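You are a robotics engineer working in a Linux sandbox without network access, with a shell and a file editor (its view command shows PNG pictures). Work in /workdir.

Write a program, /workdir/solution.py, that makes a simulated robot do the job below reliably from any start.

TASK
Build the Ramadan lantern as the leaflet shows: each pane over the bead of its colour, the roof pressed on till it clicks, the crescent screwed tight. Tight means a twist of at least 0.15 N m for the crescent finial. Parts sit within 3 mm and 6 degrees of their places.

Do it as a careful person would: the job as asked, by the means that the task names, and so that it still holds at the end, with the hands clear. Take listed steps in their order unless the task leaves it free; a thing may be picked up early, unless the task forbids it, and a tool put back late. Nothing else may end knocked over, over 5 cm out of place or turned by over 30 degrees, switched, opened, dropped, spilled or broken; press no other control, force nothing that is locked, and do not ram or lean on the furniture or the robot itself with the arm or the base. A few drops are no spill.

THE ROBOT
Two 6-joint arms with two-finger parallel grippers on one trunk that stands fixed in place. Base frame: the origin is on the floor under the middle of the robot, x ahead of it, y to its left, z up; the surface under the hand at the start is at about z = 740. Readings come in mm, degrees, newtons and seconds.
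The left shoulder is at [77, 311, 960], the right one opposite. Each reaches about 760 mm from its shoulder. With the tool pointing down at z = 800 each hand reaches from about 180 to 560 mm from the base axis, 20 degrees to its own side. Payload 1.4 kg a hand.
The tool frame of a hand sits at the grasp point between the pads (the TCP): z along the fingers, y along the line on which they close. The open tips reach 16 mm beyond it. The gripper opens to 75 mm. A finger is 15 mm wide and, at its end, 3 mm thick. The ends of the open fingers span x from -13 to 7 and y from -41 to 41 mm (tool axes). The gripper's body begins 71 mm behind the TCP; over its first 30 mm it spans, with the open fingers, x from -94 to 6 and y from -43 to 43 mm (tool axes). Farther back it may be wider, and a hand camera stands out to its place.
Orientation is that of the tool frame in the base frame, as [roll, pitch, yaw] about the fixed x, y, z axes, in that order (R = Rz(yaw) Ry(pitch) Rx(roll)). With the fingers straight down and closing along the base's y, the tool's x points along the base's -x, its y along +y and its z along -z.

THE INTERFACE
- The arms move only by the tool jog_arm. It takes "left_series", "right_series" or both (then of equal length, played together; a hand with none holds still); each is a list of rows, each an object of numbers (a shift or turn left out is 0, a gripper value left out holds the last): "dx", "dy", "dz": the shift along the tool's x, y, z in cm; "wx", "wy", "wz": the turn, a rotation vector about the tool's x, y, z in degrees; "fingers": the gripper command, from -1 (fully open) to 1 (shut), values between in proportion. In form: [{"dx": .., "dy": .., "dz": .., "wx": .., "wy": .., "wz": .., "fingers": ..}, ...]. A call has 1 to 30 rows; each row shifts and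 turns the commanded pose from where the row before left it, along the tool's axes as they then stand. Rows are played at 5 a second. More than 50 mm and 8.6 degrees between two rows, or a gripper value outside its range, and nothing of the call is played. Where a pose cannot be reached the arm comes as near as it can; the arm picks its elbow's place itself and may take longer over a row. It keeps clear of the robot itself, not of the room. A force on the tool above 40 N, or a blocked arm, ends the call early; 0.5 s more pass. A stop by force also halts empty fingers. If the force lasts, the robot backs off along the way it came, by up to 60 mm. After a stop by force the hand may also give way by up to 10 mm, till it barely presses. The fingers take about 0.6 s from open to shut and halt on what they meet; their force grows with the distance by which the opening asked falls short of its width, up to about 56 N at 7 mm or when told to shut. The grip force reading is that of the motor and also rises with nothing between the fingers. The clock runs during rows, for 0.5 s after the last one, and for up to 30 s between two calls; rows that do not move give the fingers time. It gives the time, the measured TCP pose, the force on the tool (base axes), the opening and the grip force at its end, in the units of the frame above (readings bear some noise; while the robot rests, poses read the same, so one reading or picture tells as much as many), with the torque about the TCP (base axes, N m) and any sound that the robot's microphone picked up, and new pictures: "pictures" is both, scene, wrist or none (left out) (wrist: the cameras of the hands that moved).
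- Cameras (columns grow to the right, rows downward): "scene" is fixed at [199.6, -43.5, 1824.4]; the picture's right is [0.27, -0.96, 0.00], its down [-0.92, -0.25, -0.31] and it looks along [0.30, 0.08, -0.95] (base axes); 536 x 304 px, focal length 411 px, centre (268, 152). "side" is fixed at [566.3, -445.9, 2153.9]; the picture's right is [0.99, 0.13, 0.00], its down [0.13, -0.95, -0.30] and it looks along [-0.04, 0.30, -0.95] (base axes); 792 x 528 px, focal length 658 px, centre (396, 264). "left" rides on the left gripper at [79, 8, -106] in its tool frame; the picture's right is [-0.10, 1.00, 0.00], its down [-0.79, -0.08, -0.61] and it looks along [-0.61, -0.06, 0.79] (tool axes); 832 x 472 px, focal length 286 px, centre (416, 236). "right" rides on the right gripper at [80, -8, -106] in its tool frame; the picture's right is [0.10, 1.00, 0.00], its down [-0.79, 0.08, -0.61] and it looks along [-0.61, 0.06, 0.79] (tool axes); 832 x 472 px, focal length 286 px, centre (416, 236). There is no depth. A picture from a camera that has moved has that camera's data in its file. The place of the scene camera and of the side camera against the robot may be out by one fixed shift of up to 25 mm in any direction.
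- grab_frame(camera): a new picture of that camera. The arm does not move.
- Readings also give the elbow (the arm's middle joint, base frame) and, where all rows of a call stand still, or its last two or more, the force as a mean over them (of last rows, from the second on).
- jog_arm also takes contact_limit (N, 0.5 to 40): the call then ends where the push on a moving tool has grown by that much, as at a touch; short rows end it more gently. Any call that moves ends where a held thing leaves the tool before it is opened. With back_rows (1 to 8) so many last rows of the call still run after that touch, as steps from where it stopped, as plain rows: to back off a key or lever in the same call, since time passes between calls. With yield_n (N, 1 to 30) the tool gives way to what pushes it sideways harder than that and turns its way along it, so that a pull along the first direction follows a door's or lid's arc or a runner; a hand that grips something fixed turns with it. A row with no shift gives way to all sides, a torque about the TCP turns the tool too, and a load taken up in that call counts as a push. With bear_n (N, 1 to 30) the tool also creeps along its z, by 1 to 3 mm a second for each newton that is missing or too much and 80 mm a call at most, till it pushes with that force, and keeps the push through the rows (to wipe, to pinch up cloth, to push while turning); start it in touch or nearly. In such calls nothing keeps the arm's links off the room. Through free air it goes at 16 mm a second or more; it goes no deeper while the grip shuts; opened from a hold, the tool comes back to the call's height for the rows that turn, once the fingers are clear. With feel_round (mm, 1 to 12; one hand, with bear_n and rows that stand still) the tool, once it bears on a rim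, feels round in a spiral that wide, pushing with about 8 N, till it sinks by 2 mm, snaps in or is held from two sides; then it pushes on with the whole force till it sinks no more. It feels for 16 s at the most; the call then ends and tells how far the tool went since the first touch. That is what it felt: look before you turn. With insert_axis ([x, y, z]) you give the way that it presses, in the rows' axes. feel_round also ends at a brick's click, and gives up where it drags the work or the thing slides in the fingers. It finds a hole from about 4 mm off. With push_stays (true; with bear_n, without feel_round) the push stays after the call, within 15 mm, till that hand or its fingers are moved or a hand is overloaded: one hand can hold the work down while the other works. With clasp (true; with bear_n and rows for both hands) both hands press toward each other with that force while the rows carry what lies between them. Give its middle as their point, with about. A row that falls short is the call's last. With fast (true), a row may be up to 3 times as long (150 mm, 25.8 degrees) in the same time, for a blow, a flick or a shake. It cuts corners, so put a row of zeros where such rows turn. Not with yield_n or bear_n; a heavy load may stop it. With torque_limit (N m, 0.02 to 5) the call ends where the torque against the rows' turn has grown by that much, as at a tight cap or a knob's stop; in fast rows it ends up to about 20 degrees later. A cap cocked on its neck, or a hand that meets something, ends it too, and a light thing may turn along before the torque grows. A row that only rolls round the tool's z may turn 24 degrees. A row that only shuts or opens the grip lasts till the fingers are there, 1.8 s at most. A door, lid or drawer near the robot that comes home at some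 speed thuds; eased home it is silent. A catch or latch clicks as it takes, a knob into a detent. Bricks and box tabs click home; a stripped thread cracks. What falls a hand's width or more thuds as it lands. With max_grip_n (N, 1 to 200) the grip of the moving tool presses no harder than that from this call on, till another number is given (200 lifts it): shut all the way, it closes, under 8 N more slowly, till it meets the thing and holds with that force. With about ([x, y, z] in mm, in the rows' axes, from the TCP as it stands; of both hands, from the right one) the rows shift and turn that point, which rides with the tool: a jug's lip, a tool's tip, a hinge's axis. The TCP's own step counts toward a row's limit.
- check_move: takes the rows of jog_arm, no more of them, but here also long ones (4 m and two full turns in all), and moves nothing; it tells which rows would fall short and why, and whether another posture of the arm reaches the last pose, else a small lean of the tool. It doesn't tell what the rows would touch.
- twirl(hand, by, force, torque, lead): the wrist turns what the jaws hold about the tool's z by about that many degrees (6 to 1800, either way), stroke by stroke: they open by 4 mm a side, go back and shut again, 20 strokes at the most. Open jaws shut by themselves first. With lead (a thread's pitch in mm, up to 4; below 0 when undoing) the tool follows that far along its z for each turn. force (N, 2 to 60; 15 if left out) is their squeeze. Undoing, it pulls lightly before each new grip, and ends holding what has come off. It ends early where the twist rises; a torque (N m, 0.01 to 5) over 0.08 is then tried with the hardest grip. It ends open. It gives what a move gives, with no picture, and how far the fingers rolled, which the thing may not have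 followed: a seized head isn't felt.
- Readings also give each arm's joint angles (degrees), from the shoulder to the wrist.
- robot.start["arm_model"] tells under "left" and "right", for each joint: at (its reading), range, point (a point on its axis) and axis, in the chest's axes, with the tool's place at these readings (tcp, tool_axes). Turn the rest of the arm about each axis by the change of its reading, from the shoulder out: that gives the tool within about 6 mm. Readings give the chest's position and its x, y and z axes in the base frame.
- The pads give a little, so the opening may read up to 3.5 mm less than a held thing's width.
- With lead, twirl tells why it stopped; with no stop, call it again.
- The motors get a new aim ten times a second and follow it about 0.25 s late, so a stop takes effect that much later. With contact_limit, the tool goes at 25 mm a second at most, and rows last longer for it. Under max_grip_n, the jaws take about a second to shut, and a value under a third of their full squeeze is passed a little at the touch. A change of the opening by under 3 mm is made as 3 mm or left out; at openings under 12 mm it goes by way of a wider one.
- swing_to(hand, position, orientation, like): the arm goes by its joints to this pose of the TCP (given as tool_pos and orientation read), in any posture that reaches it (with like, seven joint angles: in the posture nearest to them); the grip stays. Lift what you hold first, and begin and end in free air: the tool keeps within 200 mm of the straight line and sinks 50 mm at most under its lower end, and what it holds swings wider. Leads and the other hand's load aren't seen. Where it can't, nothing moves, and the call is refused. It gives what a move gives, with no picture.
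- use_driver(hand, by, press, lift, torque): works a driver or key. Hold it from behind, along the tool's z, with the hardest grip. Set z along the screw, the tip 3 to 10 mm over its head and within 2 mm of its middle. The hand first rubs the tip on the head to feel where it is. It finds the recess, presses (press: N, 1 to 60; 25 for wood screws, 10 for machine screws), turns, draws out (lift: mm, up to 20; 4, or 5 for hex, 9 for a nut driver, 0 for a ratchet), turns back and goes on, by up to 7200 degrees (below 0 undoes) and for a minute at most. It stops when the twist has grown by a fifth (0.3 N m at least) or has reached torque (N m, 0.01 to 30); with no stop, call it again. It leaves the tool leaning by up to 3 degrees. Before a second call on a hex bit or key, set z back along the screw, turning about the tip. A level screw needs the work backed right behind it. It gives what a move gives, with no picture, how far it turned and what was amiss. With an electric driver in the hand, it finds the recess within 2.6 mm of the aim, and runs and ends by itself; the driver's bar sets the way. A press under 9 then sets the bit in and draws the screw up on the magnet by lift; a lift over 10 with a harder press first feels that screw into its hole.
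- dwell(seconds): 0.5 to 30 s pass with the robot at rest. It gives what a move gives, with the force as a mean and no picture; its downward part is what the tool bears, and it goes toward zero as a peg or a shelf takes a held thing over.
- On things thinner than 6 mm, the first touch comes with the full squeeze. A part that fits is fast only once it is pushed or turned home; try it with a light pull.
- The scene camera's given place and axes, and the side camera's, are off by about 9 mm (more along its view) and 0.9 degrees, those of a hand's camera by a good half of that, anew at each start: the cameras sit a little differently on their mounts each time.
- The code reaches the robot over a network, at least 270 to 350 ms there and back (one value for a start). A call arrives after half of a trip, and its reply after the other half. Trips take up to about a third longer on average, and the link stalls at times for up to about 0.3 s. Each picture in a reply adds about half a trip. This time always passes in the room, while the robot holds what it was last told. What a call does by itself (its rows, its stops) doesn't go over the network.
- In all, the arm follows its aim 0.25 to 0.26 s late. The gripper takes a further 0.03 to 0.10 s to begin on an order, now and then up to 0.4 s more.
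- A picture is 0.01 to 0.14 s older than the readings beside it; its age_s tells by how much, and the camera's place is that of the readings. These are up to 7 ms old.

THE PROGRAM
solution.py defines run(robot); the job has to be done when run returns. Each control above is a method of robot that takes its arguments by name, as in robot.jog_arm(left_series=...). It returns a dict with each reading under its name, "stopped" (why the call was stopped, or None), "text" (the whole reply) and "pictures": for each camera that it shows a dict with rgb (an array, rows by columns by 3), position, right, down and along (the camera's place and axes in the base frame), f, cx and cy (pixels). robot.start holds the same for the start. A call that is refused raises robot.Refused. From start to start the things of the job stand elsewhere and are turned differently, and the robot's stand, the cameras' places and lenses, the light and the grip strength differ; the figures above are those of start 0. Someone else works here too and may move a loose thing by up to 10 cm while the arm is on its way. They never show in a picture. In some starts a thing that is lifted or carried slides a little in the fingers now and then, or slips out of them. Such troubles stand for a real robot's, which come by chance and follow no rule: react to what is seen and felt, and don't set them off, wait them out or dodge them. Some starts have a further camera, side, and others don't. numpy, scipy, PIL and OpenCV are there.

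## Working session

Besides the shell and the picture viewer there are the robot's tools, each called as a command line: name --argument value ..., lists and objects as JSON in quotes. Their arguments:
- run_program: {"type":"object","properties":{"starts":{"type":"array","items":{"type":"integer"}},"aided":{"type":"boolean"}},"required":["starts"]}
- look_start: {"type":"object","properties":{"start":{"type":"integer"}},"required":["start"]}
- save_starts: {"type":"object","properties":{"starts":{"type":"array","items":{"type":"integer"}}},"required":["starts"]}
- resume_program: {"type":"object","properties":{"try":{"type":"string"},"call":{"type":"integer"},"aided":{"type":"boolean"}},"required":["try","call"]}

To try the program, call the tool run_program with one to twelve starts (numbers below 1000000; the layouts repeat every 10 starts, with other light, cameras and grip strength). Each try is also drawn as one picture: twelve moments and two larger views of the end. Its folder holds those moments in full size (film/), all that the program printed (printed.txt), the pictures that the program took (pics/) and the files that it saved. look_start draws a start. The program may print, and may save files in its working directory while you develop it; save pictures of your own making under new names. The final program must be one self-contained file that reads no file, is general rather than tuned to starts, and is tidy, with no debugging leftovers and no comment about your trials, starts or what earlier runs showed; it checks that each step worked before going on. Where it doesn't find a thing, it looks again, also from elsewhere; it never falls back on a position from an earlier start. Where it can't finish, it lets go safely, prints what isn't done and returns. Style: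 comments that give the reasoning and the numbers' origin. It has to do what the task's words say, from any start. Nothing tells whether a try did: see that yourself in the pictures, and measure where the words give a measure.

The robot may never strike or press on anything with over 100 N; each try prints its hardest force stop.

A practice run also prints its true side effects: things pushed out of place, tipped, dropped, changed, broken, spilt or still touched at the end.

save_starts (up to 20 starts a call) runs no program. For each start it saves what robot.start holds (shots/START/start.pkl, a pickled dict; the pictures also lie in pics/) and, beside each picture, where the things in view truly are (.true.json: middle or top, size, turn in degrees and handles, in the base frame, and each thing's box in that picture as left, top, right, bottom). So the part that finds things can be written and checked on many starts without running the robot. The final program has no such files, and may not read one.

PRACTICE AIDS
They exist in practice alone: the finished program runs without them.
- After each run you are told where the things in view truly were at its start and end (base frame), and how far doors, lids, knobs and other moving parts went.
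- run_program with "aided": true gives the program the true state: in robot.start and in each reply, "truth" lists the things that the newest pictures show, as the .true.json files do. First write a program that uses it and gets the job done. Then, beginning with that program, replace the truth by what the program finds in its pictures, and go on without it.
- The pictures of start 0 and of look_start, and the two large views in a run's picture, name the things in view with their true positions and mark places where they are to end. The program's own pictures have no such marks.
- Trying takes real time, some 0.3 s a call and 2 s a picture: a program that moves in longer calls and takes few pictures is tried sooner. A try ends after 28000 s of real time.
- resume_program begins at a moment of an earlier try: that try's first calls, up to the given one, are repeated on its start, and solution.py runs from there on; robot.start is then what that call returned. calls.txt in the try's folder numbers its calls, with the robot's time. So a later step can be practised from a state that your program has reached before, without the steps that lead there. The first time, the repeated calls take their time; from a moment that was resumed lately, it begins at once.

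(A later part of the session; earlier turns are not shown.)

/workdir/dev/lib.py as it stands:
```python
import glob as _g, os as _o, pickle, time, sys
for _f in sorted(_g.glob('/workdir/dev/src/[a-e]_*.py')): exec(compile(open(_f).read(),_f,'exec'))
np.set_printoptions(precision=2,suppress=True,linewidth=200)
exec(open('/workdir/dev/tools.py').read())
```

```bash
cd /workdir/dev; sed -n 1,400p src/e_job.py
```

```text
# ---------------------------------------------------------------- the parts

ROUND = tuple(range(0, 360, 15))


def stances(shape, height, yaws=(0,), tilts=(0,), rolls=(0,)):
    """Poses of a shape with its middle over the origin, so high above the table."""
    return [shift(0, 0, TABLE + height) @ rz(yaw) @ ry(tilt) @ rz(roll) @ shift(*-shape.middle)
            for yaw in yaws for tilt in tilts for roll in rolls]


@dataclass(eq=False)
class Part:
    shape: Shape
    side: int               # 1 or -1: whether it is looked for on the left or on the right first
    rests: list             # (shape as it shows, stances, doubt): first as it is laid out, then as it may fall
    grips: tuple            # the TCP's height on it, best first
    width: float            # what the fingers read on it
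    opening: float
    force: float
    pitches: tuple          # of the tool against its axis, as suit it best; 180 is straight down
    tilts: tuple            # in which it can be set down
    entry: float            # its foot's height in the lantern where it first has to fit
    sure: float = 0.65      # the least score of a fit that is trusted; the plainer the shape, the more it needs
    bite: float = 9         # how far below that it is surely in
    fence: float = 0        # the height in the lantern that the fingertips must stay above
    slide: float = 0        # from how high above its seat it is guided well enough to slide down by itself
    halt: float = 6         # how high above its seat it may be felt to halt, and still be well in
    turns: tuple = ROUND    # about its axis, that leave it the same
    sides: tuple = ROUND    # from which it can be gripped


# The boards are 12 thick. Loose parts lie on them, beside them or across an edge, so they are sought at half that.
# Openings leave 8 to 12 on each side of a part; forces hold it without marring it, and the roof has to be pressed.
LOOSE = (8, 8, 8, 20, 20, 25)  # the doubt about a part that lies
CANDLE_PART = Part(
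    CANDLE, 1,
    [(HELD_UP_CANDLE, stances(CANDLE, 55), (8, 8, 8, 4, 4, 1)),
     (CANDLE, stances(CANDLE, 16, ROUND, (90,)) + stances(CANDLE, 30, ROUND[::2], (65,)), LOOSE)],
    grips=(76,), width=19.5, opening=44, force=25, pitches=(160,), tilts=(0, 90, -90),
    entry=46, sure=0.75, slide=12, halt=15)
# A pane is taken by the upper corners of its rim, which stand over the posts till it is three quarters in.
PANE_PARTS = {colour: Part(
    pane, 1,
    [(RACKED_PANES[colour], stances(pane, 63, range(0, 180, 12)), (8, 8, 8, 4, 4, 8)),
     (pane, [T for z, tilt in ((8, 90), (30, 65), (48, 35)) for T in stances(pane, z, ROUND, (tilt,), (90,))], LOOSE)],
    grips=(96, 84, 70), width=51, opening=68, force=20, pitches=(155,), tilts=(90, -90, 45, -45),
    entry=POST_TOP, sure=0.6, fence=POST_TOP + 3, slide=78, turns=(0, 180), sides=(90, 270))
    for colour, pane in PANES.items()}
ROOF_PART = Part(
    ROOF, -1,
    [(ROOF, stances(ROOF, 65, range(0, 60, 8)), (15, 15, 15, 8, 8, 8)),
     (ROOF, stances(ROOF, 32, ROUND, (118,), (0, 30)), LOOSE)],
    grips=(58,), width=46.5, opening=70, force=200, pitches=(165,), tilts=(0, 118, -118),
    entry=POST_TOP, bite=5, halt=8, turns=ROUND[::4])
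DOME_PART = Part(
    DOME, -1,
    [(DOME, stances(DOME, 29) + stances(DOME, 29, ROUND[::3], (21,)), (8, 8, 8, 12, 12, 1)),
     (DOME, stances(DOME, 31, ROUND[::2], (86, 140)) + stances(DOME, 27, tilts=(180,)), (8, 8, 8, 20, 20, 1))],
    grips=(19,), width=55.5, opening=75, force=25, pitches=(150,), tilts=(0, 86, -86),
    entry=ROOF_SEAT + STUD_TIP)
FINIAL_PART = Part(
    FINIAL, -1,
    [(FINIAL, stances(FINIAL, 15, range(0, 360, 20), (90, 112), (0, 55, 90, 125)), LOOSE),
     (FINIAL, stances(FINIAL, 33, ROUND[:12:2]), LOOSE)],
    grips=(8,), width=23.6, opening=46, force=40, pitches=(110, 250), tilts=(0, 90, -90),
    entry=ROOF_SEAT + STUD_TIP)


# ---------------------------------------------------------------- the job

CLUTTER = TABLE + 130  # nothing that is laid out stands higher than the frame's posts
RAILS = TABLE + 32     # the top of the panes' rack
# Where the left arm looks for things; the right arm's places mirror them. The table stands between two walls,
# so none of them takes the wrist farther out than the hands are at the start.
STATIONS = ((490, 330), (520, 400), (500, 150), (320, 220), (350, 380), (590, 300), (420, 0))
# Here, with one face toward the left shoulder, that arm reaches all six faces and both arms reach the crescent.
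WORKPLACE = shift(303, 18, TABLE) @ rz(40)
MEETING = np.array([370, 0, TABLE + 240])  # where one hand passes a pane to the other, above all that stands about
LIFT, HOVER = 35, 20  # clear of the rack's slots, which are 20 deep; and over the place where a part enters
SECOND_AIMS = ((0, 0), (0, 0), (1.6, 0), (-1.6, 0), (0, 1.4), (0, -1.4), (3, 0), (-3, 0))


def outlook(target, distance, azimuth, elevation):
    """The tool pose whose camera sees a point from so far, in the part of its picture that the fingers leave free."""
    return shift(*target) @ rz(azimuth) @ ry(90 + elevation) @ shift(0, 0, -distance) @ ry(17) @ shift(-80, 0, 106)


def higher(T, rise):
    return shift(0, 0, rise) @ T


def end_over(part, pose):
    return pose @ about(part.shape.middle, ry(180))


class Job:
    def __init__(self, robot):
        self.left, self.right = Arm(robot, 'left'), Arm(robot, 'right')
        self.arm = self.right            # the one at work; the other is parked, unless it holds out a pane
        self.lantern = copy.copy(FRAME)  # grows as parts are put on
        self.top = POST_TOP
        self.frame = None                # where the lantern stands
        self.stand = 0                   # counts its moves
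        self.beads = np.zeros((3, 3))    # how often each pair of faces showed each colour
        self.last_place = None           # where the part in work was last known to be
        self.dice = np.random.default_rng(0)
        self.spilt = set()               # the kinds of which one may have fallen
        self.tried = []                  # the tool's poses in which it has reached for the part in work
        self.doubts = 0                  # how many tries have failed with the present grip on it
        self.neighbours = []             # (shape, pose) of what stands near a fallen part

    # -- getting about

    def raised(self, T, height):
        """T with hand and load above a height, drawn back and tipped as far as the arm needs to reach that."""
        arm, points = self.arm, self.arm.points()
        if apply(T, points)[:, 2].min() > height:
            return T
        outward, q, ways = unit([*(T[:2, 3] - arm.base[:2]), 0]), arm.joints_of(T)[0], []
        for eased in (1, 0.85, 0.7, 0.4):  # a wrist near its limits is straightened on the way
            start = axes(*arm.pose_of(q * [1, 1, 1, 1, eased, eased])[:3, :3].T, T[:3, 3])
            for back, tip in itertools.product((0, 40, 80, 130), (0, 10, -15, 20, -30, 30, 45)):
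                way = shift(*-outward * back) @ about(T[:3, 3], turn(*np.cross(outward, UP) * tip)) @ start
                ways.append(higher(way, height - apply(way, points)[:, 2].min()))
                if arm.room(ways[-1]) > 4:
                    return ways[-1]
        return max(ways, key=arm.room)

    def travel(self, target, **options):
        """Goes up, across and down to a pose."""
        height = CLUTTER
        if self.frame is not None:
            line = np.linspace(self.arm.tool[:2, 3], target[:2, 3], 20)
            if np.linalg.norm(line - self.frame[:2, 3], axis=1).min() < 220:  # the hand reaches 130 about its TCP
                height = max(height, TABLE + self.top)
        arm, width = self.arm, options.get('width')
        start = self.raised(arm.tool, height + 18)
        if width is not None and abs(width - arm.width) > 3 and not np.array_equal(start, arm.tool):
            arm.go(start)  # down among the things the fingers keep their opening, or they might catch one
        arm.go(start, self.raised(target, height + 18), target, **options)

    def park(self):
        self.travel(shift(260, 1.2 * self.arm.base[1], 1030) @ ry(160))

    @property
    def other(self):
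        return self.right if self.arm is self.left else self.left

    def use(self, arm):
        """Changes arms. Each sees the lantern up to 2 cm from where the other does, so the new one looks for itself."""
        if arm is not self.arm:
            self.park()
            self.arm = arm
            if self.frame is not None:
                self.get_bearings()

    @contextlib.contextmanager
    def other_at_work(self):
        """Lends the work to the other arm for a few moves."""
        self.arm = self.other
        try:
            yield
        finally:
            self.arm = self.other

    def gap(self, T, points=BULK):
        """How near the hand's body at T, and further points of the tool, come to the lantern and the neighbours."""
        gaps = [np.inf]
        for shape, pose in self.neighbours + [(self.lantern, self.frame)] * (self.frame is not None):
            seen = inverse(pose) @ T
            if norm((T - pose)[:2, 3]) < 300:
                gaps += [shape.gaps(apply(seen, points)).min(), BODY.gaps(apply(inverse(seen), shape.points())).min()]
        return min(gaps)

    def view(self):
        """The newest picture of the work; a part in the fingers is measured in it."""
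        arm, view = self.arm, self.arm.view()
        if arm.part:
            self.measure_load(view)
            view.blockers.append((arm.part.shape, arm.tool @ arm.held))
        return view

    def measure_load(self, view):
        """Finds the part in the fingers. It may have slid down, or swung about the line of the grip."""
        arm, tool, dice = self.arm, self.arm.tool, np.random.default_rng(0)

        def fit(T):
            return view.fit(arm.part.shape, T, 4, (2, 1.5, 2, 2, 5, 3), pivot=inverse(T) @ tool)

        best = first = fit(tool @ arm.gripped)
        if first.score < min(0.93, arm.hold_score - 0.04):
            scatter = (3, 0, 3, 0, 8, 0) if first.score > 0.4 else (8, 0, 8, 0, 12, 0)
            fits = [fit(higher(tool @ step(dice.normal(0, 1, 6) * scatter) @ arm.gripped, -slid))
                    for slid in (-5, 0, 6, 12, 18) * 12]
            found = best_fit(f for f in fits if f.count > 0.8 * first.count)
            if found.score > max(0.5, first.score + 0.03):
                arm.gripped = inverse(tool) @ found.pose
                best = fit(found.pose)
            arm.hold_score = max(best.score, 0.6)
        if best.score > 0.5:
            arm.held = inverse(tool) @ best.pose
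        arm.load_seen = best.score > 0.35
        log('held', best.score, best.count, best is first, amounts(arm.held @ inverse(arm.gripped)))

    def look_at(self, point, distance, azimuth=0.0, elevation=55):
        """Takes a picture of a point, as nearly from the side asked as reach and the things about allow."""
        arm, points = self.arm, self.arm.points()
        changes = sorted(itertools.product((0, 30, 60, 100, 150), (0, -12, 12, -24, 24, 35), (0, 0.3, 0.6, 1)),
                         key=lambda change: change[0] / 60 + abs(change[1]) / 12 + change[2] * (abs(azimuth) + 1) / 20)
        for farther, steeper, less in changes:
            bearing = heading(point - arm.base) + azimuth * (1 - less)
            T = outlook(point, distance + farther, bearing, elevation + steeper)
            if arm.part:  # the load fills the picture's middle
                T = T @ shift(0, 0.4 * distance * arm.left, 0)
            if arm.room(T) > 6 and apply(T, points)[:, 2].min() > CLUTTER + 10 and self.gap(T, points) > 30:
                self.travel(T, width=None if arm.part else 6, pictures='wrist')
                return self.view()
        return None

    # -- the frame

    def level(self, T):
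        """A seen pose of the lantern stood upright on the table. Its top, where the work is, keeps its place."""
        return shift(*apply(T, self.top * UP)[:2], TABLE) @ rz(heading(T[:, 0]))

    def find_lantern(self, view, guess, radius=120):
        """The lantern in a picture: at the guess, or else wherever it has been moved within the radius."""
        fit = view.refit(self.lantern, guess, (8, 8, 8, 2, 2, 3), good=0.72, tries=4)
        if fit.score < 0.72 or fit.count < 100:
            poses = view.search(self.lantern, stances(FRAME, POST_TOP / 2, range(0, 60, 6)), guess[:2, 3], radius)
            fits = [view.fit(self.lantern, T, 6, (20, 20, 20, 5, 5, 6)) for T in poses]
            found = best_fit(f for f in fits if f.count > 150 and angle(f.pose[:3, 2], UP) < 10)
            if found.score > max(0.64, fit.score + 0.05):
                # Its edges look the same every 60 degrees; beads and panes tell the faces apart.
                pose = max((found.pose @ rz(a) for a in range(0, 360, 60)),
                           key=lambda T: view.colours(self.lantern, T).sum() - angle(T[:3, 0], guess[:3, 0]) / 90)
                fit = view.fit(self.lantern, pose, 1.5)
        log('lantern', fit.score, fit.count, '' if fit.pose is None else show(fit.pose))
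        if fit.score < (0.6 if fit.count >= 100 else 0.85) or fit.count < 50:  # a few edges have to fit all the better
            return NO_FIT
        if self.frame is not None and norm(fit.pose[:2, 3] - self.frame[:2, 3]) > 25:
            self.moved()
        self.frame = self.level(fit.pose)
        return fit

    def follow_lantern(self, view):
        """The lantern's pose as a near picture shows it. With little of it in view, its last place counts for much."""
        fit = view.fit(self.lantern, self.frame, 4, (3.5, 3.5, 2.5, 0.8, 0.8, 1.5), pivot=shift(0, 0, self.top))
        log('follow', fit.score, fit.count, '' if fit.pose is None else show(fit.pose))
        if fit.count < 100:
            return fit.pose if fit.score > 0.65 else self.frame
        if fit.score < 0.65:
            stand, freer = self.stand, self.find_lantern(view, self.frame)
            if freer.pose is None:
                self.seek_lantern()
            if freer.pose is None or stand != self.stand:
                raise Failed('the lantern is not where it was')
            if freer.score > fit.score + 0.04:
                fit = freer
        self.frame = self.level(fit.pose)
        return fit.pose

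    def moved(self):
        self.stand += 1
        self.beads[:] = 0

    def seek_lantern(self):
        """Looks for the lantern from well above, first where it last stood, then all over the table's middle."""
        places = [] if self.frame is None else [self.frame[:2, 3]]
        for place in places + [(490, -50), (380, -50), (480, -200), (480, 120), (330, -150), (580, -50)]:
            point = np.array([*place, TABLE + 60])
            view = self.look_at(point, 380, 0, 50)
            guess = shift(*place, TABLE) if self.frame is None else self.frame
            if view and self.find_lantern(view, guess, 200).score > 0.64:
                return
        raise Failed('the lantern frame was not found')

    def sight(self, azimuth, elevation, distance):
        """One more view of the frame, to learn the arm's errors and the beads' colours."""
        arm, view = self.arm, self.look_at(apply(self.frame, FRAME.middle), distance, azimuth, elevation)
        fit = self.find_lantern(view, self.frame) if view else NO_FIT
        if fit.pose is None:
            return self.seek_lantern()
        view.blockers.append((self.lantern, fit.pose))
        for face, colour in itertools.product(range(6), range(3)):
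            self.beads[face % 3, colour] += view.share(bead(GLASS[colour]), fit.pose @ rz(60 * face))
        seen = inverse(view.camera) @ fit.pose
        arm.calibrate(seen, fit.info, self.stand)
        self.frame = self.level(arm.tool @ arm.mount @ seen)
        log('errors', arm.errors, show(arm.tool @ arm.mount @ seen))

    def get_bearings(self):
        """Looks at the lantern; an arm needs three different views before its errors are known."""
        views = ((0, 50, 320), (45 * self.arm.left, 45, 280), (-40 * self.arm.left, 60, 280))
        for view in views[:max(1, 3 - len(self.arm.sightings))]:
            self.sight(*view)

    def astray(self):
        """How far the frame stands from the workplace, and the turn that it lacks."""
        return norm((WORKPLACE - self.frame)[:3, 3]), wrap(heading(WORKPLACE[:, 0]) - heading(self.frame[:, 0]), 60)

    def plan_pull(self, arm):
        """The merit of an arm's best grasp on a post, that grasp, and how far toward the workplace it can pull.

        The fingers close across one face, between its outer lip and the next face's inner one. That is
        the post's narrowest width, 15, so it does not twist in them.
        """
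        pull, options = (WORKPLACE - self.frame)[:3, 3], []
        for face, x, way, pitch in itertools.product(range(0, 360, 60), (27, -27), (0, 180), range(125, 171, 5)):
            grasp = rz(face) @ shift(x, 49.5, 112) @ rz(way) @ ry(pitch)
            T = self.frame @ grasp
            taking = min(arm.room(T), arm.room(higher(T, 45)), 12)
            if taking > 0:
                taking = min(taking, self.gap(T))
                cost = 0.1 * angle(pull, T[:3, 3] - apply(self.frame, 112 * UP)) + 0.1 * angle(T[:3, 2], -UP)
                for share in (1, 0.4):
                    goal = shift(*share * pull) @ self.frame @ rz(share * self.astray()[1])
                    merit = min(taking, arm.room(goal @ grasp))
                    options.append((merit - 30 * (merit < 2) - cost - 12 * (1 - share), grasp, goal))
        return max(options, key=lambda option: option[0], default=(-np.inf, None, None))

    def draw_frame(self):
        """Pulls the frame by a post toward the workplace, with the arm that suits it better."""
        free = [arm for arm in (self.arm, self.other) if not arm.part]
        self.use(max(free, key=lambda arm: self.plan_pull(arm)[0] + 5 * (arm is self.arm)))
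        arm = self.arm
        _, grasp, goal = self.plan_pull(arm)
        log('merit', _, arm.side)
        if grasp is None:
            raise Failed('the frame stands out of reach')
        self.travel(higher(self.frame @ grasp, 45), width=42, pictures='wrist')
        target = self.follow_lantern(self.view()) @ grasp
        arm.go(higher(target, 35), pace=0.4)
        arm.settle(ZERO, target[:3, 3] + 35 * UP, 2)
        arm.go(target, pace=0.3)
        arm.hold(width=0, max_grip_n=200)
        try:
            if not 11 < arm.width < 19:
                raise Failed('the post was missed')
            held, end = inverse(arm.tool) @ self.frame, goal @ inverse(self.frame) @ arm.tool
            # Pulled flat, so high up, it would tip; an upward pull takes load off its leading edge.
            arm.go(higher(arm.tool, 12), higher(end, 12), pace=0.34)
            arm.go(end, pace=0.2)
            self.frame = self.level(arm.tool @ held)
        finally:
            self.moved()
            arm.let_go(42)
            arm.go(higher(arm.tool, 45))

    def bring_frame(self):
        for leeway in (1, 1, 1, 1.5, 2):
            if (np.abs(self.astray()) < leeway * np.array([20, 12])).all():
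                return
            with self.retrying('bringing the frame near'):
                self.draw_frame()
            self.get_bearings()

    def set_up_frame(self):
        """Finds the frame, brings it in reach and returns the first of the two opposite faces for each colour."""
        self.use(self.right)
        self.seek_lantern()
        self.get_bearings()
        self.bring_frame()
        self.use(self.right)
        for view in ((-60, 45, 280), (50, 65, 260), (10, 35, 300)):
            self.sight(*view)
        self.use(self.left)
        for view in ((20, 70, 230), (60, 45, 280), (-50, 65, 260), (0, 40, 280)):
            self.sight(*view)
            totals = sorted((self.beads[order, range(3)].sum(), order) for order in itertools.permutations(range(3)))
            if totals[-1][0] > totals[-2][0] + 1.5:
                log('beads', self.beads.round(1).tolist())
                return dict(zip(GLASS, totals[-1][1]))
        raise Failed('the beads could not be told apart')

    # -- finding a part

    def matches(self, view, rests, place, radius, known=None):
        """All fits of a part near a place, scored by edges and colour; known is a pose that it was seen in before."""
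        for shape, poses, doubt in rests:
            starts = view.search(shape, poses, place, radius, 12)
            if known is not None and min(angle(T[:3, 2], known[:3, 2]) for T in poses) < 40:
                starts += [known, *view.search(shape, [shift(*-np.array(place)) @ known], place, radius, 1)]
            for fit in (view.fit(shape, T, 6, doubt) for T in starts):
                middle = apply(fit.pose, shape.middle) if fit.count >= 45 else ZERO
                if not -25 < middle[2] - TABLE < 100 or norm((middle - self.frame[:3, 3])[:2]) < 70:
                    continue  # it is not on the table, or it is in the lantern
                colour, moved = min(1, view.share(shape, fit.pose) / 0.45), 0
                if known is not None:
                    moved = norm(middle[:2] - place)
                    if moved < 12 and 'pane' in shape.name:  # glare may hide the colour that it showed before
                        colour = max(colour, 0.8)
                yield fit._replace(score=fit.score * colour * min(1, fit.count / 70) - max(0, moved - 25) / 100)

    def survey(self, views, middle):
        """Notes the parts that stand round a fallen one, so that the hand keeps clear of them."""
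        self.neighbours, middles = [], [middle]
```

```bash
cd /workdir/dev; sed -n 400,760p src/e_job.py
```

```text
        self.neighbours, middles = [], [middle]
        for view, part in itertools.product(views, (*PANE_PARTS.values(), CANDLE_PART, ROOF_PART, DOME_PART)):
            for fit in self.matches(view, part.rests[:1], middle[:2], 150):
                place = apply(fit.pose, part.shape.middle)
                if fit.score > part.sure and min(norm(place - other) for other in middles) > 20:
                    self.neighbours.append((part.shape, fit.pose))
                    middles.append(place)
        log('neighbours', [(shape.name, show(T)) for shape, T in self.neighbours])

    def spot(self, view, part, place, radius, fallen, known=None):
        """The part's best fit in a picture."""
        lantern = view.refit(self.lantern, self.frame, (12, 12, 12, 2, 2, 3), good=0.65, tries=6)
        view.blank(self.lantern, lantern.pose if lantern.score > 0.6 and lantern.count > 100 else self.frame)
        fits = list(self.matches(view, part.rests[:1 + fallen], place, radius, known))
        # Of two panes the nearer one comes first: it can be gripped more steeply, as the nearer face needs.
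        good = [fit for fit in fits if fit.score > 0.8 and known is None and part.fence]
        if good:
            nearest = min(norm(fit.pose[:3, 3] - self.arm.base) for fit in good)
            fits = [fit for fit in good if norm(fit.pose[:3, 3] - self.arm.base) < nearest + 20]
        fit = best_fit(fits)
        if fit.score > 0 and (part.fence or part is CANDLE_PART):
            fit = fit._replace(pose=self.right_way_up(view, part, fit.pose, known))
        log('spot', part.shape.name, fit.score, fit.count, '' if fit.pose is None else show(fit.pose))
        return fit

    def right_way_up(self, view, part, pose, known):
        """A pane's top is whichever end is higher; a fallen candle's is where the wick shows."""
        def merit(T):
            if part.fence or abs(T[2, 2]) > 0.9:
                return T[2, 2]
            wick = view.fit(WICK, T, 1.5, (0.5, 0.5, 0.5, 0.2, 0.2, 0.2))
            log('wick', wick.score, wick.count)
            return (wick.score if wick.count else 0.4) + (0 if known is None else 0.15 * T[:3, 2] @ known[:3, 2])

        return max(pose, end_over(part, pose), key=merit)

    def look_for(self, part, place, fallen):
        """Looks round a place from afar, and again from near by if something there is like the part."""
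        far = self.look_at(np.array([*place, TABLE + 30]), 330)
        fit = self.spot(far, part, place, 240, fallen) if far else NO_FIT
        if fit.score < part.sure - 0.15:
            return None
        middle = apply(fit.pose, part.shape.middle)
        near = self.look_at(middle, 220, 0, 60)
        if near:
            fit = self.spot(near, part, middle[:2], 60 * fallen, fallen, fit.pose)
        if fit.score < part.sure:
            return None
        if fallen:
            self.survey(filter(None, (near, far)), apply(fit.pose, part.shape.middle))
        return fit.pose

    def hunt(self, part):
        """Searches the table with one arm after the other. The one that finds the part in its reach stays at work."""
        side, seen = part.side, False
        if self.last_place is not None:
            side = self.last_place[1]
            self.spilt.add(part)
        for turn_round, arm in enumerate((self.left, self.right)[::1 if side > 0 else -1] * 2):
            self.use(arm)
            for place in [self.last_place] * (self.last_place is not None) + [(x, y * arm.left) for x, y in STATIONS]:
                # What is less likely comes second: a part that fell unnoticed, or the racked twin of a fallen pane.
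                pose = self.look_for(part, place, (part in self.spilt) != (turn_round > 1))
                if pose is not None:
                    if any(ease > 0 for ease, *_ in self.grasps(part, pose)) or self.drags(part, pose):
                        return pose
                    self.last_place, seen = apply(pose, part.shape.middle)[:2], True
                    break
        raise Lost('it lies out of reach' if seen else 'it was not found')

    # -- choosing a grasp

    def release(self, part, seat, held):
        """How well the arm manages to put a part in a seat, and how far above the seat it lets go."""
        T, hand = self.frame @ seat @ inverse(held), np.r_[BULK, fingers(part.opening)[8:], fingers(part.width)[8:]]
        entering = self.arm.ease(higher(T, part.entry + HOVER - seat[2, 3]))
        if part.fence:
            # To steer it in, the pads have to hold it and its foot must show between the picture's top and the fingers.
            _, down, ahead = apply(inverse(self.arm.mount), held[:3, 3])
            row = 100 * down / ahead
            entering = min(entering, row + 78, 27 - row, 10 * (7 - abs(inverse(held)[1, 3])))
        least = max(0, part.fence - apply(seat @ inverse(held), fingers(part.width))[:, 2].min())
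        for rise in np.arange(least, max(least, part.slide) + 1, 12):  # the less it slides, the better
            merit = min(entering, self.arm.ease(higher(T, rise)), 20 - 0.3 * (rise - least))
            if merit > 0:
                merit = min(merit, 2 * self.gap(higher(T, rise), hand) - 6)
            if merit > 3 or entering < 0:
                break
        return merit, rise

    def best_turn(self, part, seat, held):
        """Of the turns in which the part fits its seat, the one that the arm manages best, and how well."""
        seats = [seat @ rz(a) for a in part.turns]
        return max(((self.release(part, turned, held)[0], turned) for turned in seats), key=lambda entry: entry[0])

    def ground(self, part, pose):
        """The height of what a part rests on."""
        return TABLE if self.other.part else apply(pose, part.shape.marks[:, 0])[:, 2].min()

    def grasps(self, part, pose, like=None):
        """The grasps that the arm can make on a part: ease, cost, kind, the grasp in its axes, and its pose."""
        yield from self.grasps_from_above(part, pose, like)
        if part.fence and pose[2, 2] < 0.5:  # either end of a lying pane may become its top
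            yield from self.grasps_from_above(part, end_over(part, pose), like)

    def grasps_from_above(self, part, pose, like):
        arm, shut, floor = self.arm, fingers(part.width), self.ground(part, pose)
        hand = np.r_[BULK, fingers(part.opening), shut]
        first = heading(pose[2]) if part.turns is ROUND else 0  # a round part can be gripped dead level
        for grip, side, pitch in itertools.product(part.grips, part.sides, range(50, 311, 5)):
            grasp = shift(0, 0, grip) @ rz(first + side) @ ry(pitch)
            T = pose @ grasp
            if T[2, 2] > -0.6:
                continue
            # The tips reach 16 beyond the TCP, so on a low part the hand stays back.
            back = max(0, (floor + (0 if part.fence else 1.5) - apply(T, shut)[:, 2].min()) / -T[2, 2])
            T, grasp = T @ shift(0, 0, -back), grasp @ shift(0, 0, -back)
            if apply(T, BULK)[:, 2].min() < max(RAILS + 4, T[2, 3] + 10) or arm.room(T) < 2:
                continue
            pads, rest = (part.shape.gaps(apply(grasp, points)).min() for points in (PAD, np.r_[BULK, shut[8:]]))
            if pads > 2.5 or rest < 0:  # the pads have to reach it, and nothing else of the hand may
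                continue
            gap = min(self.gap(higher(T, rise), hand) for rise in (0, 45, 90))
            cost = 0.15 * min(abs(pitch - best) for best in part.pitches) + 0.4 * back + 4 * part.grips.index(grip)
            if part.fence and back > 7:
                # The tips alone pinch it: best square on, not at its very end, with the rest on the camera's side.
                cost = 0.6 * abs(wrap(pitch - 90, 180)) + 40 * (grip == part.grips[0]) + 12 * (pitch < 180)
            cost += 0.6 * max(0, 18 + 20 * bool(self.other.part) - gap)  # other postures see things 1 or 2 cm off
            cost += 0.15 * max(0, abs(apply(T, WRIST_POINT)[1]) - max(abs(T[1, 3]), 520))  # toward the wall
            cost += 15 * sum(norm(amounts(inverse(tried) @ T) * [1, 1, 1, 0.4, 0.4, 0.4]) < 12 for tried in self.tried)
            if like is not None:
                cost += 0.1 * min(30, norm(amounts(inverse(like) @ T)[3:]))
            if gap > 6:
                yield min(arm.ease(T), arm.ease(higher(T, 45))), cost, (grip, side % part.turns[1], pitch), grasp, pose

    def plan(self, part, pose, seat, placings, like=None):
        """The merit of the grasp that best suits both where a part lies and its seat, that grasp, and the part's pose.

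        Below zero it serves for taking only. placings keeps what was worked out for the seat.
        """
        options, best = self.grasps(part, pose, like), (-np.inf, None, pose)
        for taking, cost, key, grasp, pose in sorted(options, key=lambda option: option[1] - option[0]):
            if taking > 0 and 50 + taking - cost > best[0]:
                if key not in placings:
                    placings[key] = self.best_turn(part, seat, inverse(grasp))[0]
                merit = 50 + min(taking, placings[key]) - cost if placings[key] > 2 else taking - cost - 20
                best = max(best, (merit, grasp, pose), key=lambda entry: entry[0])
        return best

    # -- taking a part and laying it down

    def come_over(self, part, pose, seat):
        """Brings the open hand over a part and looks again. Returns the part's pose and the tool's for gripping it."""
        arm, placings, target, gap = self.arm, {}, None, None
        try:
            for _ in range(6):
                _, grasp, pose = self.plan(part, pose, seat, placings, target)
                if grasp is None:
                    raise Failed('it lies out of reach')
                target = pose @ grasp
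                above = arm.tool[2, 3] - target[2, 3]
                off = amounts(inverse(arm.tool) @ higher(target, above))
                log('plan', _, angle(grasp[:3, 2], UP), grasp[:3, 3], off)
                if gap == 22 and norm(off[:3]) < 6 and norm(off[3:]) < 6:
                    break
                if gap and norm(off[:3]) < 20 and norm(off[3:]) < 15:
                    gap = 22
                    arm.go(higher(target, max(gap, above - 8)), higher(target, gap), pace=0.5, pictures='wrist')
                else:
                    gap = 45
                    self.travel(higher(target, gap), width=part.opening, pictures='wrist')
                self.last_place, view = apply(pose, part.shape.middle)[:2], arm.view()
                if self.other.part:  # held aloft, a pane mirrors the ceiling, so it is found by its edges alone
                    view.blockers += self.neighbours
                    fit = view.refit(part.shape, pose, LOOSE, good=0.8, tries=20)
                    log('aloft', fit.score, fit.count, '' if fit.pose is None else show(fit.pose))
                else:
                    fit = self.spot(view, part, self.last_place, 0, True, pose)
                if fit.score < part.sure - 0.1:
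                    raise Failed('it is no longer where it was')
                pose = fit.pose
        finally:
            self.tried += [target] * (target is not None)
        return pose, target

    def take(self, part, pose, seat):
        """Grips a part and lifts it, or takes it out of the other hand."""
        arm = self.arm
        pose, target = self.come_over(part, pose, seat)
        arm.go(higher(target, 15), pace=0.3)
        arm.settle(ZERO, target[:3, 3] + 14 * UP, 1.5)
        held = self.reach_down(part, pose, target)
        arm.hold(width=0, max_grip_n=part.force)
        log('grip', arm.width, apply(held, part.grips[0] * UP))
        if abs(arm.width - part.width) > 4:
            arm.let_go(part.opening)
            raise Failed('the fingers missed it')
        arm.part, arm.hold_score, self.doubts = part, 1.0, 0
        arm.held = arm.gripped = shift(0, -apply(held, part.grips[0] * UP)[1]) @ held  # the fingers centre it
        if self.other.part:
            with self.other_at_work():
                self.arm.let_go(part.opening)
                self.arm.go(self.arm.tool @ shift(0, 0, -45), pace=0.4)
                self.park()
            self.neighbours = []
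        else:
            arm.go(higher(arm.tool, LIFT), pace=0.25)

    def reach_down(self, part, pose, target):
        """Lowers the open fingers round a part. Returns where that then lies in the tool's axes."""
        arm = self.arm
        # A part that lies is hardly higher than the error in height, so there the tips go on till they touch.
        low = self.ground(part, pose) > apply(target, fingers(0))[:, 2].min() - 4
        extra = 8 * (low and part is not DOME_PART)
        short = arm.sink(ZERO, target[:3, 3] - extra * UP) - extra
        # A finger may have landed on a board's edge; close beside the part it gets past that.
        for aside in (0, 5, -5):
            if low and short > 5:
                arm.hold(width=part.width + 7)
                short = arm.sink(ZERO, apply(target, [0, aside, 0]) - extra * UP) - extra
        if not low and short < 2:
            arm.settle(ZERO, target[:3, 3], 1.5)
        log('short', short, low)
        touched = extra > 0 and short > 1 - extra  # that tells the height better than the picture did
        held = inverse(arm.tool) @ higher(pose, min(short, 4) * touched)
        if part.shape.gaps(apply(inverse(held), PAD)).min() > 6:
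            raise Failed('something is in the way of the fingers')
        if low and part.fence:  # a flat pane is only 3 thick
            arm.press(ZERO, -6 * UP)
        return held

    def drags(self, part, pose):
        """The ways to draw a flat pane along by a fingertip: the tool's pose at the start, and the shift."""
        if not part.fence or abs(pose[2, 1]) < 0.95:
            return []
        arm, hand = self.arm, np.r_[BULK, fingers(0)]

        def leeway(T):
            return min(arm.room(T), arm.room(higher(T, 45)), self.gap(T, hand) - 6, apply(T, BULK)[:, 2].min() - RAILS)

        leans = [(0, 0), *itertools.product((15, 30), ROUND[::3])]
        starts = (shift(*apply(pose, z * UP)) @ rz(way) @ ry(lean) @ rz(roll - way) @ ry(180) @ shift(0, 0, -16)
                  for z in (51, 20, 82) for lean, way in leans for roll in (0, 50, -50, -100, 100))
        T = max(starts, key=lambda T: min(leeway(T), 20) - 0.2 * angle(T[:3, 2], -UP))
        moves = [shift(*apply(rz(way), [80, 0, 0])) for way in ROUND[::2]]
        return [(T, move) for move in moves
                if min(leeway(T), leeway(move @ T)) > 2 and self.gap(move @ T, 16 * UP[None]) > 50]

    def drag(self, part, pose):
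        """Draws a flat pane to where the table is free all round it, and toward where the arm works best."""
        arm, middle = self.arm, apply(pose, part.shape.middle) * [1, 1, 0] + TABLE * UP
        view = self.look_at(middle, 330, 0, 65) or self.view()

        def cost(way):
            spot = apply(way[1], middle)
            return view.clutter(spot, 70) + norm(spot[:2] - (380, 200 * arm.left)) / 800

        T, move = min(self.drags(part, pose), key=cost)
        log('drag', show(T), move[:2, 3])
        self.tried, self.last_place = [], apply(move, middle)[:2]
        self.travel(higher(T, 40), width=0)
        arm.go(higher(T, 14), pace=0.3)
        arm.sink(ZERO, T[:3, 3] - 10 * UP)
        pressing = higher(arm.tool, -10)  # about 4 N
        arm.go(pressing, move @ pressing, pace=0.3)
        arm.go(higher(arm.tool, 45), pace=0.3)

    def lay_aside(self, seat):
        """Sets the part down on a free spot, turned so that it can be taken anew to suit its seat."""
        arm, part, placings, ways = self.arm, self.arm.part, {}, []
        around = np.array([320, 230 * arm.left, TABLE])
        view = self.look_at(around, 330, 0, 65) or self.view()
        view.blockers.append((self.lantern, self.frame))
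        spots = sorted((around + (x, y, 0) for x in range(-40, 121, 40) for y in range(-120, 121, 40)),
                       key=lambda spot: view.clutter(spot, 55) + norm(spot - around) / 2000)
        level_grip = rz(90 - heading(inverse(arm.held)[:, 1])) @ shift(*-part.shape.middle)
        for rank, spot in enumerate(spots):
            if ways and rank >= 4:
                break
            for tilt, yaw in itertools.product(part.tilts, ROUND[::2]):
                lay = rz(yaw) @ ry(tilt) @ level_grip
                pose = shift(*spot[:2], TABLE - apply(lay, part.shape.points())[:, 2].min()) @ lay
                T = pose @ inverse(arm.held)
                lowest = min(apply(T, BULK), key=lambda point: point[2])
                if min(arm.room(T), arm.room(higher(T, 45)), self.gap(T) - 15, lowest[2] - TABLE - 15) > 4:
                    clutter = view.clutter(spot, 55) + view.clutter([*lowest[:2], TABLE], 55)
                    # A pane ends up flat in any case, so it is best laid flat.
                    merit = abs(tilt) if part.fence else max(self.plan(part, pose, seat, placings)[0], -100)
                    # A little chance keeps it from repeating a way that has not led on.
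                    ways.append((merit - 60 * clutter + self.dice.normal(0, 3), pose))
        if not ways:
            raise Failed('there is no way to set it down')
        _, pose = max(ways, key=lambda way: way[0])
        log('aside', _, show(pose))
        target = pose @ inverse(arm.held)
        self.travel(higher(target, 40))
        arm.go(higher(target, 16), pace=0.3)
        arm.sink(ZERO, target[:3, 3] - 20 * UP)
        self.last_place = apply(pose, part.shape.middle)[:2]
        arm.let_go(part.opening)
        arm.go(higher(arm.tool, 45), pace=0.5)

    def hand_over(self, seat):
        """Holds a pane out to the other hand, which takes it by its free end, with a grip that suits the seat."""
        giver, part, before, stand, placings = self.arm, self.arm.part, self.frame, self.stand, {}
        held = max(giver.held, end_over(part, giver.held), key=lambda T: norm(apply(T, PANE_HEIGHT * UP)))
        self.use(self.other)
        self.park()
        apart = shift(*(self.frame - before)[:3, 3] * (stand == self.stand))  # from the giver's places to the taker's

        def merit(pose):
            T = pose @ inverse(held)
            room = min(giver.room(T), giver.room(T @ shift(0, 0, -45)), apply(T, BULK)[:, 2].min() - CLUTTER)
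            self.neighbours = [(BODY, apart @ T), (hand_shape(part.width), apart @ T)]
            return self.plan(part, apart @ pose, seat, placings)[0] + 0.3 * min(room, 25) if room > 5 else -np.inf

        pose = max((shift(*MEETING) @ shift(0, y * giver.left) @ rz(yaw) @ rx(tilt) @ shift(*-part.shape.middle)
                    for y in (50, -30) for yaw in ROUND[::2] for tilt in range(-90, 91, 20)), key=merit)
        log('handover', merit(pose), show(pose))
        if merit(pose) == -np.inf:
            self.neighbours = []
            self.use(giver)
            return self.lay_aside(seat)
        self.last_place = MEETING[:2]
        with self.other_at_work():
            self.travel(pose @ inverse(held))
        self.take(part, apart @ giver.tool @ held, seat)

    # -- putting a part in its place

    def hover(self, part, seat):
        """Brings the part over its seat. Where it hides the lantern, that is looked at from both sides first."""
        arm, rise = self.arm, part.entry - seat[2, 3] + HOVER
        over, stand, tops = higher(self.frame @ seat, rise) @ inverse(arm.held), self.stand, []
        self.travel(over, pictures='wrist')
        view = self.view()
        if len(view.edges(self.lantern, self.frame)[0]) >= 110:
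            return view

        def merit(offset):
            T = shift(*offset) @ over
            upper = view.edges(self.lantern, shift(*-offset) @ self.frame)[0][:, 2] > self.top - 110
            return upper.sum() - 0.6 * norm(offset) + 100 * min(0, arm.room(T) - 3, self.gap(T, arm.points()) - 12)

        for side in (0, 180):
            turns = heading(over[:, 1]) + side + np.arange(-75, 76, 25)
            offset = max((apply(rz(a), [r, 0, z]) for a in turns for r in (40, 65, 90) for z in (3, 20)), key=merit)
            log('aside', merit(offset), offset)
            if merit(offset) > -50:
                arm.go(over, shift(*offset) @ over, pictures='wrist')
                if self.find_lantern(self.view(), self.frame).pose is not None:
                    tops.append(self.frame[:2, 3])
        if not tops or stand != self.stand or norm(tops[0] - tops[-1]) > 7:
            self.seek_lantern()
            self.doubts += stand == self.stand
            raise Failed('the lantern is not where it was')
        self.frame = shift(*(tops[0] - tops[-1]) / 2) @ self.frame
        arm.go(higher(self.frame @ seat, rise) @ inverse(arm.held), pictures='wrist')
        return self.view()

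    def enter(self, part, seat):
```

```bash
cd /workdir/dev; sed -n 760,1082p src/e_job.py
```

```text
    def enter(self, part, seat):
        """Looks and corrects till the part has gone in. Returns the seat's pose as this posture sees it."""
        arm, view, over = self.arm, self.hover(part, seat), part.entry - seat[2, 3]
        stops, touching, clear = [], False, 6
        for _ in range(20):
            if not arm.load_seen:
                self.doubts += 1
                raise Failed('it does not show in the fingers')
            place, foot = self.follow_lantern(view) @ seat, arm.held[:3, 3]
            error = amounts(inverse(place) @ arm.tool @ arm.held)
            gap = error[2] - over
            log('enter', gap, error)
            # A picture gives the depth to 3 mm; against an earlier miss the arm's readings give it to 1.
            if touching and norm(error[:2]) < 4.5 and (gap < -0.6 * part.bite or arm.tool[2, 3] < max(stops) - 3.5):
                return place
            # After a miss the aim is varied, mostly along the camera's view, where one picture tells least.
            along = rz(heading(place[:3, 3] - view.camera[:3, 3]))
            aim = shift(*apply(along, [*SECOND_AIMS[len(stops) % len(SECOND_AIMS)], 0])) @ place @ shift(0, 0, over)
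            crooked = norm(error[3:5] if part.turns is ROUND else error[3:]) > 2
            if touching or gap < 0:
                clear, touching = max(6, gap + 5), False
                arm.go(higher(arm.tool, clear - gap), aim @ shift(0, 0, clear) @ inverse(arm.held),
                       pace=0.3, pictures='wrist')
            elif crooked or gap > clear + 6 or norm(error[:2]) > 6:
                arm.go(aim @ shift(0, 0, clear) @ inverse(arm.held), pace=0.36, pictures='wrist')
            else:
                arm.settle(foot, apply(aim, (clear - 2) * UP))
                arm.sink(foot, apply(aim, -part.bite * UP))
                log('sunk', (inverse(aim) @ arm.tool @ arm.held)[:3, 3])
                stops, touching = stops + [arm.tool[2, 3]], True
            view = self.view()
        self.doubts += 1
        raise Failed('it would not go in')

    def put(self, part, seat):
        arm = self.arm
        place = self.enter(part, seat)
        rise = self.release(part, seat, arm.held)[1]
        end = place @ shift(0, 0, rise)
        if (arm.tool @ arm.held)[2, 3] - end[2, 3] > 10:
            arm.go(end @ shift(0, 0, 5) @ inverse(arm.held), pace=0.25)
        short = arm.sink(arm.held[:3, 3], end[:3, 3])
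        log('down', short, amounts(inverse(end) @ arm.tool @ arm.held))
        # The roof rests on its catches, and a candle held askew binds in its cup till it is let go.
        # A pane that has strayed sideways is beside its grooves.
        if short > max(6, part.halt - rise) or norm((end - arm.tool @ arm.held)[:2, 3]) > 6:
            arm.go(higher(end, part.entry - seat[2, 3] + 10) @ inverse(arm.held), pace=0.3)
            self.doubts += 1
            raise Failed('it stuck on its way down')
        if part is ROOF_PART:
            self.press_home()
        arm.let_go(part.opening)
        self.top = max(self.top, seat[2, 3] + 2 * part.shape.middle[2])
        # A hand that came from the side leaves that way; the others go straight up.
        back = arm.tool @ shift(0, 0, -45)
        arm.go(back if arm.tool[2, 2] > -0.6 and arm.room(back) > 0 else higher(arm.tool, 30), pace=0.4)

    def press_home(self):
        """Presses the roof on, ever harder, till it is heard to click; the robot stops itself at 40 N."""
        arm = self.arm
        foot = arm.held[:3, 3]
        for force in range(6, 40, 4):
            clicked = self.clicked()
            arm.press(foot, -force * UP)
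            log('press', force, apply(arm.tool, foot), arm.reply[arm.side + '_ft_force'], arm.heard)
            if clicked:
                break
        arm.press(foot, ZERO)
        if not self.clicked():
            arm.go(higher(arm.tool, 20), pace=0.3)
            raise Failed('it did not click')

    def clicked(self):
        return any(sound in self.arm.heard for sound in ('snap', 'click'))

    def push_down(self, seat, rise):
        """Pushes a pane that hangs in its grooves home with the shut fingertips."""
        arm, top = self.arm, self.frame @ seat @ shift(0, 0, PANE_HEIGHT)
        T = max((top @ rz(side) @ ry(pitch) @ shift(0, 0, -16) for side in (90, 270) for pitch in range(150, 211, 10)),
                key=lambda T: min(arm.ease(T), arm.ease(higher(T, rise + 20)), self.gap(T)) + 20 * -T[2, 2])
        self.travel(higher(T, rise + 20), width=0)
        arm.sink(16 * UP, top[:3, 3])
        arm.go(higher(T, rise + 20), pace=0.4)

    def inspect(self, part, seat, azimuth=0.0):
        """Looks at a seat from the side. Returns the part's pose in the lantern, or None if it is not there."""
        # The roof hides the posts' tops, so the frame's foot has to be in its picture too.
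        middle = apply(self.frame, 85 * UP) if part is ROOF_PART else apply(self.frame @ seat, part.shape.middle)
        facing = wrap(heading((self.frame @ seat)[:, 1]) - heading(middle - self.arm.base), 180)
        azimuth += 0.6 * facing if part.fence else 0
        elevation, farther = 55 if seat[2, 3] < ROOF_SEAT else 30, 50 * (part is ROOF_PART)
        yaws = range(0, 180, 20) if part is FINIAL_PART else (0,)
        rises = (0, -6, 6, 14, 24, *range(34, 85 if part.fence else 0, 10))  # a pane may hang high in its grooves
        bare, self.lantern = self.lantern, self.lantern.joined(part.shape, seat, edges=False)
        try:
            for more, distance in ((0, 220), (30, 260), (-30, 260)):
                view = self.look_at(middle, distance + farther, azimuth + more, elevation)
                frame = self.find_lantern(view, self.frame).pose if view else None
                if frame is None:
                    self.seek_lantern()
                    continue
                view.blockers.append((bare, frame))
                starts = [frame @ higher(seat, rise) @ rz(yaw) for rise in rises for yaw in yaws]
                fit = best_fit(view.fit(part.shape, T, 3, (1, 1, 4, 1, 1, 2 + 2 * len(yaws))) for T in starts)
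                log('inspect', fit.score, fit.count, '' if fit.pose is None else (round(float(view.share(part.shape, fit.pose)), 2),
                    amounts(inverse(frame @ seat) @ fit.pose)))
                if fit.score > 0.5 and view.share(part.shape, fit.pose) > 0.3:
                    error = amounts(inverse(frame @ seat) @ fit.pose)
                    if not part.fence or (error[2] > -5 and abs(error[5]) < 4.5):  # else it stands beside its grooves
                        return inverse(frame) @ fit.pose
            return None
        finally:
            self.lantern = bare

    def seated(self, part, seat):
        """Whether pictures show the part down in its seat. If so, it counts as part of the lantern from now on."""
        for azimuth in (0, 20, -20, 40):
            found = self.inspect(part, seat, azimuth)
            if found is None:
                return False
            rise = found[2, 3] - seat[2, 3]
            # A picture gives heights to 3 mm, so a second look that shows little more than that is let pass.
            if rise < (6 if azimuth else 3.5) or part is FINIAL_PART:  # that one is still to be turned
                if part is not FINIAL_PART:
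                    self.lantern = self.lantern.joined(part.shape, seat, edges=part in (ROOF_PART, DOME_PART))
                return True
            if part.fence:
                with self.retrying('pushing the pane home'):
                    self.push_down(seat, rise)
        raise Lost('it stays too high')

    @contextlib.contextmanager
    def retrying(self, what):
        """Catches a failed try and backs the hand off, ready for the next one."""
        try:
            yield
        except Failed as trouble:
            print(f'{what}: {trouble}; trying again')
            with contextlib.suppress(Failed):
                for arm in (self.left, self.right):
                    if arm.part and not arm.still_holds():
                        self.last_place, self.neighbours = arm.tool[:2, 3], []
                self.arm.go(higher(self.arm.tool, 30), pace=0.4)
            if norm(self.other.tool[:2, 3] - MEETING[:2]) < 180:  # a pane was being passed
                for _ in range(2):
                    with contextlib.suppress(Failed):
                        self.park()
                    self.arm, self.neighbours = self.other, []

    def mount(self, part, seats):
        """Fetches a part and puts it in the first of the seats that suits, till a picture shows it there.

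        That seat is struck off the list.
        """
        self.last_place, self.neighbours, self.tried = None, [], []
        for _ in range(12):
            with self.retrying(part.shape.name):
                if self.top == POST_TOP and self.astray()[0] > 45:
                    self.bring_frame()
                if self.other.part:
                    self.use(self.other)
                if not self.arm.part:
                    pose = self.hunt(part)
                    tries = sum(norm(T[:3, 3] - apply(pose, part.shape.middle)) < 70 for T in self.tried)
                    if self.drags(part, pose) and (tries >= 2 or self.plan(part, pose, seats[-1], {})[1] is None):
                        self.drag(part, pose)
                        continue
                    suited = (seat for seat in seats[:-1] if self.plan(part, pose, seat, {})[0] > 0)
                    self.take(part, pose, next(suited, seats[-1]))
                for choice, seat in enumerate(seats):
                    merit, turned = self.best_turn(part, seat, self.arm.held)
                    log('turn', merit, choice)
                    if merit >= 1 and self.doubts < 3:
                        break
                else:
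                    (self.hand_over if part.fence else self.lay_aside)(seats[-1])
                    continue
                self.arm.heard = ''
                self.put(part, turned)
                self.last_place = self.frame[:2, 3]
                if not self.seated(part, turned):
                    raise Failed('it is not in its place')
                del seats[choice]
                return
        raise Lost('it could not be put in its place')

    # -- the crescent

    def screw(self, finial):
        """Turns the crescent down its thread by half turns, then tightens it. finial is its pose in the lantern."""
        arm, centre, tilt = self.arm, apply(self.frame, NUT_GRIP * UP), 0
        ahead = heading(centre - arm.base)

        def grip(azimuth, rise=0.0):
            # Leaning by 13 degrees keeps the wrist in reach all the way round; higher up it has to lean more.
            return shift(*centre + rise * UP) @ rz(ahead) @ ry(-tilt) @ rz(azimuth) @ ry(167 - 0.3 * max(rise, 0))

        def sweep(end, rise=0.0):
            start = wrap(heading(arm.tool[:, 1]) - 90 - ahead)
            return [grip(azimuth, rise) for azimuth in np.linspace(start, end, 7)[1:]]

        tilt = np.clip(4 - arm.room(grip(90)), 0, 8)  # far out, the pads have to take up a slant
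        self.travel(grip(0, 68), width=50, pictures='wrist')
        for rise in (30, 0):
            centre = apply(self.follow_lantern(self.view()), NUT_GRIP * UP)
            arm.go(grip(0, arm.tool[2, 3] - centre[2]), grip(0, rise), pace=0.36, pictures='wrist')
        # The fingers take the nut on both sides of the crescent's plate.
        azimuth = wrap(heading((self.frame @ finial)[:, 0]) - ahead, 180)
        try:
            for _ in range(24):
                azimuth += 180 * (azimuth < -75)
                arm.hold(width=50)
                arm.go(*sweep(azimuth))
                arm.settle(ZERO, centre, 1.2)
                arm.hold(width=0, max_grip_n=40)
                if abs(arm.width - FINIAL_PART.width) > 4:
                    raise Failed('the fingers missed the nut')
                snug = arm.go(*sweep(-90, -3), torque_limit=0.15)
                log('stroke', snug, arm.width, arm.reply[arm.side + '_wrist_torque'], arm.reply[arm.side + '_ft_force'], arm.tool[:3, 3] - centre)
                if snug and self.tighten(centre):
                    return
                azimuth = wrap(heading(arm.tool[:, 1]) - 90 - ahead)
            raise Failed('it did not get tight')
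        finally:
            arm.let_go(50)
            arm.go(*sweep(0), grip(0, 68), pace=0.7)

    def tighten(self, centre):
        """Turns on in small steps till the twist reads twice what is asked, as friction is in the reading too.

        The twist grows by 0.017 N m a degree, and the whole lantern turns along from 0.45 N m on.
        """
        arm, twists = self.arm, [0.0]
        for _ in range(14):
            aim = about(centre, rz(-2)) @ arm.aim
            if abs(arm.joints_of(aim)[0][5]) > JOINT_SPANS[5]:
                break
            arm.play(arm.bridge(arm.joints_of(aim)[0], 3), max_grip_n=200)
            twists.append(arm.reply[arm.side + '_wrist_torque'][2])
            if min(twists[-2:]) > 0.32 or (len(twists) > 4 and max(twists) < 0.11):  # tight, or it was a false stop
                break
        log('twists', twists)
        arm.press(ZERO, ZERO)
        return sorted(twists)[-2:][0] > 0.24

    def screw_tight(self):
        """Screws the crescent on with the nearer arm, till it is tight and a picture shows it down on the dome."""
        tight = False
        for _ in range(6):
            with self.retrying('screwing the crescent'):
                own, others = (norm(self.frame[:3, 3] - arm.base) for arm in (self.arm, self.other))
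                self.use(self.other if others < own - 25 else self.arm)
                finial = self.inspect(FINIAL_PART, shift(0, 0, FINIAL_SEAT))
                if tight and finial is not None and finial[2, 3] < FINIAL_SEAT + 3:
                    return
                tight = False
                if finial is None:
                    self.mount(FINIAL_PART, [shift(0, 0, FINIAL_START)])
                    continue
                self.screw(finial)
                tight = True
        raise Lost('it could not be screwed tight')

    # -- the leaflet

    def build(self, todo):
        """Works through the leaflet, striking each step off the list as it is done."""
        for arm in (self.right, self.left):
            arm.find_camera()
        self.use(self.left)
        for _ in range(3):
            with self.retrying('setting up the frame'):
                faces = self.set_up_frame()
                break
        else:
            raise Lost('the frame could not be set up')
        for colour, face in faces.items():
            for half in (0, 180):
                self.lantern = self.lantern.joined(bead(colour), rz(60 * face + half), edges=False)
        steps = [(CANDLE_PART, [shift(0, 0, FLOOR)]),
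                 *((PANE_PARTS[colour], [rz(60 * face + half) @ shift(0, PANE_APOTHEM, FLOOR) for half in (0, 180)])
                   for colour, face in faces.items()),
                 (ROOF_PART, [shift(0, 0, ROOF_SEAT)]), (DOME_PART, [shift(0, 0, DOME_SEAT)]),
                 (FINIAL_PART, [shift(0, 0, FINIAL_START)])]
        put_off = set()
        while steps:
            part, seats = steps.pop(0)
            seats.sort(key=lambda seat: (self.frame @ seat)[0, 3])
            try:
                while seats:
                    self.mount(part, seats)
                    todo.remove(part.shape.name)
            except Lost as trouble:
                if not part.fence or part in put_off:
                    raise
                # The panes' order is free, and one that has fallen among the others is easier to get after them.
                print(f'{part.shape.name}: {trouble}; coming back to it after the other panes')
                put_off.add(part)
                steps.insert(-3, (part, seats))
                self.clear_away()
        self.screw_tight()
        todo.remove('screwing')

    def clear_away(self):
        """Sets down whatever is still held and takes the hand away."""
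        with contextlib.suppress(Failed):
            if self.other.part:
                self.use(self.other)
            if self.arm.part:
                self.lay_aside(shift(0, 0, FLOOR))
        with contextlib.suppress(Failed):
            self.park()


def run(robot):
    job = Job(robot)
    todo = ['candle', *(f'{colour} pane' for colour in GLASS for _ in range(2)), 'roof', 'dome', 'finial', 'screwing']
    try:
        job.build(todo)
        print('The lantern is built.')
    except (Failed, Lost) as trouble:
        print(f'Stopped, as {trouble}. Not done: {", ".join(todo)}.')
    job.clear_away()
```

```bash
cd /workdir/dev; cat q10.py; sed -n 1,200p mock.py | grep -n "wick" 
```

```text
from lib import *
D={(d[0],d[1]):d[4] for d in pickle.load(open('sc.pkl','rb'))}; A={(a[0],a[1]):a[4] for a in pickle.load(open('sc1.pkl','rb'))}; T,F=pickle.load(open('q8.pkl','rb'))
F=[r for r in F if '167' not in r[9]]
def ang(r):
    f=[f for f in A[r[9:]] if f[0]==r[0]][0]; P=f[-1]; return abs(wrap(angle(P[:3,2],apply(P,CANDLE.middle)-D[r[9:]]['camera'][:3,3]),180))
t,f=(np.array([(*r[:9],ang(r)) for r in X]) for X in (T,F))
print('true angles',np.sort(t[:,9])[:12], t[np.argsort(t[:,9])[:12],1])
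w=lambda a:np.minimum(1,(np.where(a[:,2]<0,.45,a[:,2])+.25)/.8)
for name,g in dict(end=lambda a:a[:,0]*np.minimum(1,a[:,9]/22),both=lambda a:a[:,0]*w(a)*np.minimum(1,a[:,9]/22)).items():
    print(name,np.sort(g(t))[:8],np.sort(g(f))[::-1][:14]); print(f[np.argsort(-g(f))[:8]]); print(t[np.argsort(g(t))[:4]])
88:    near=[o for o in W if o['name']==shape.name.replace('wick','candle') and norm(apply(o['T'],shape.middle)-apply(guess,shape.middle))<35 and abs(o['T'][:3,2]@guess[:3,2])>.8]
```

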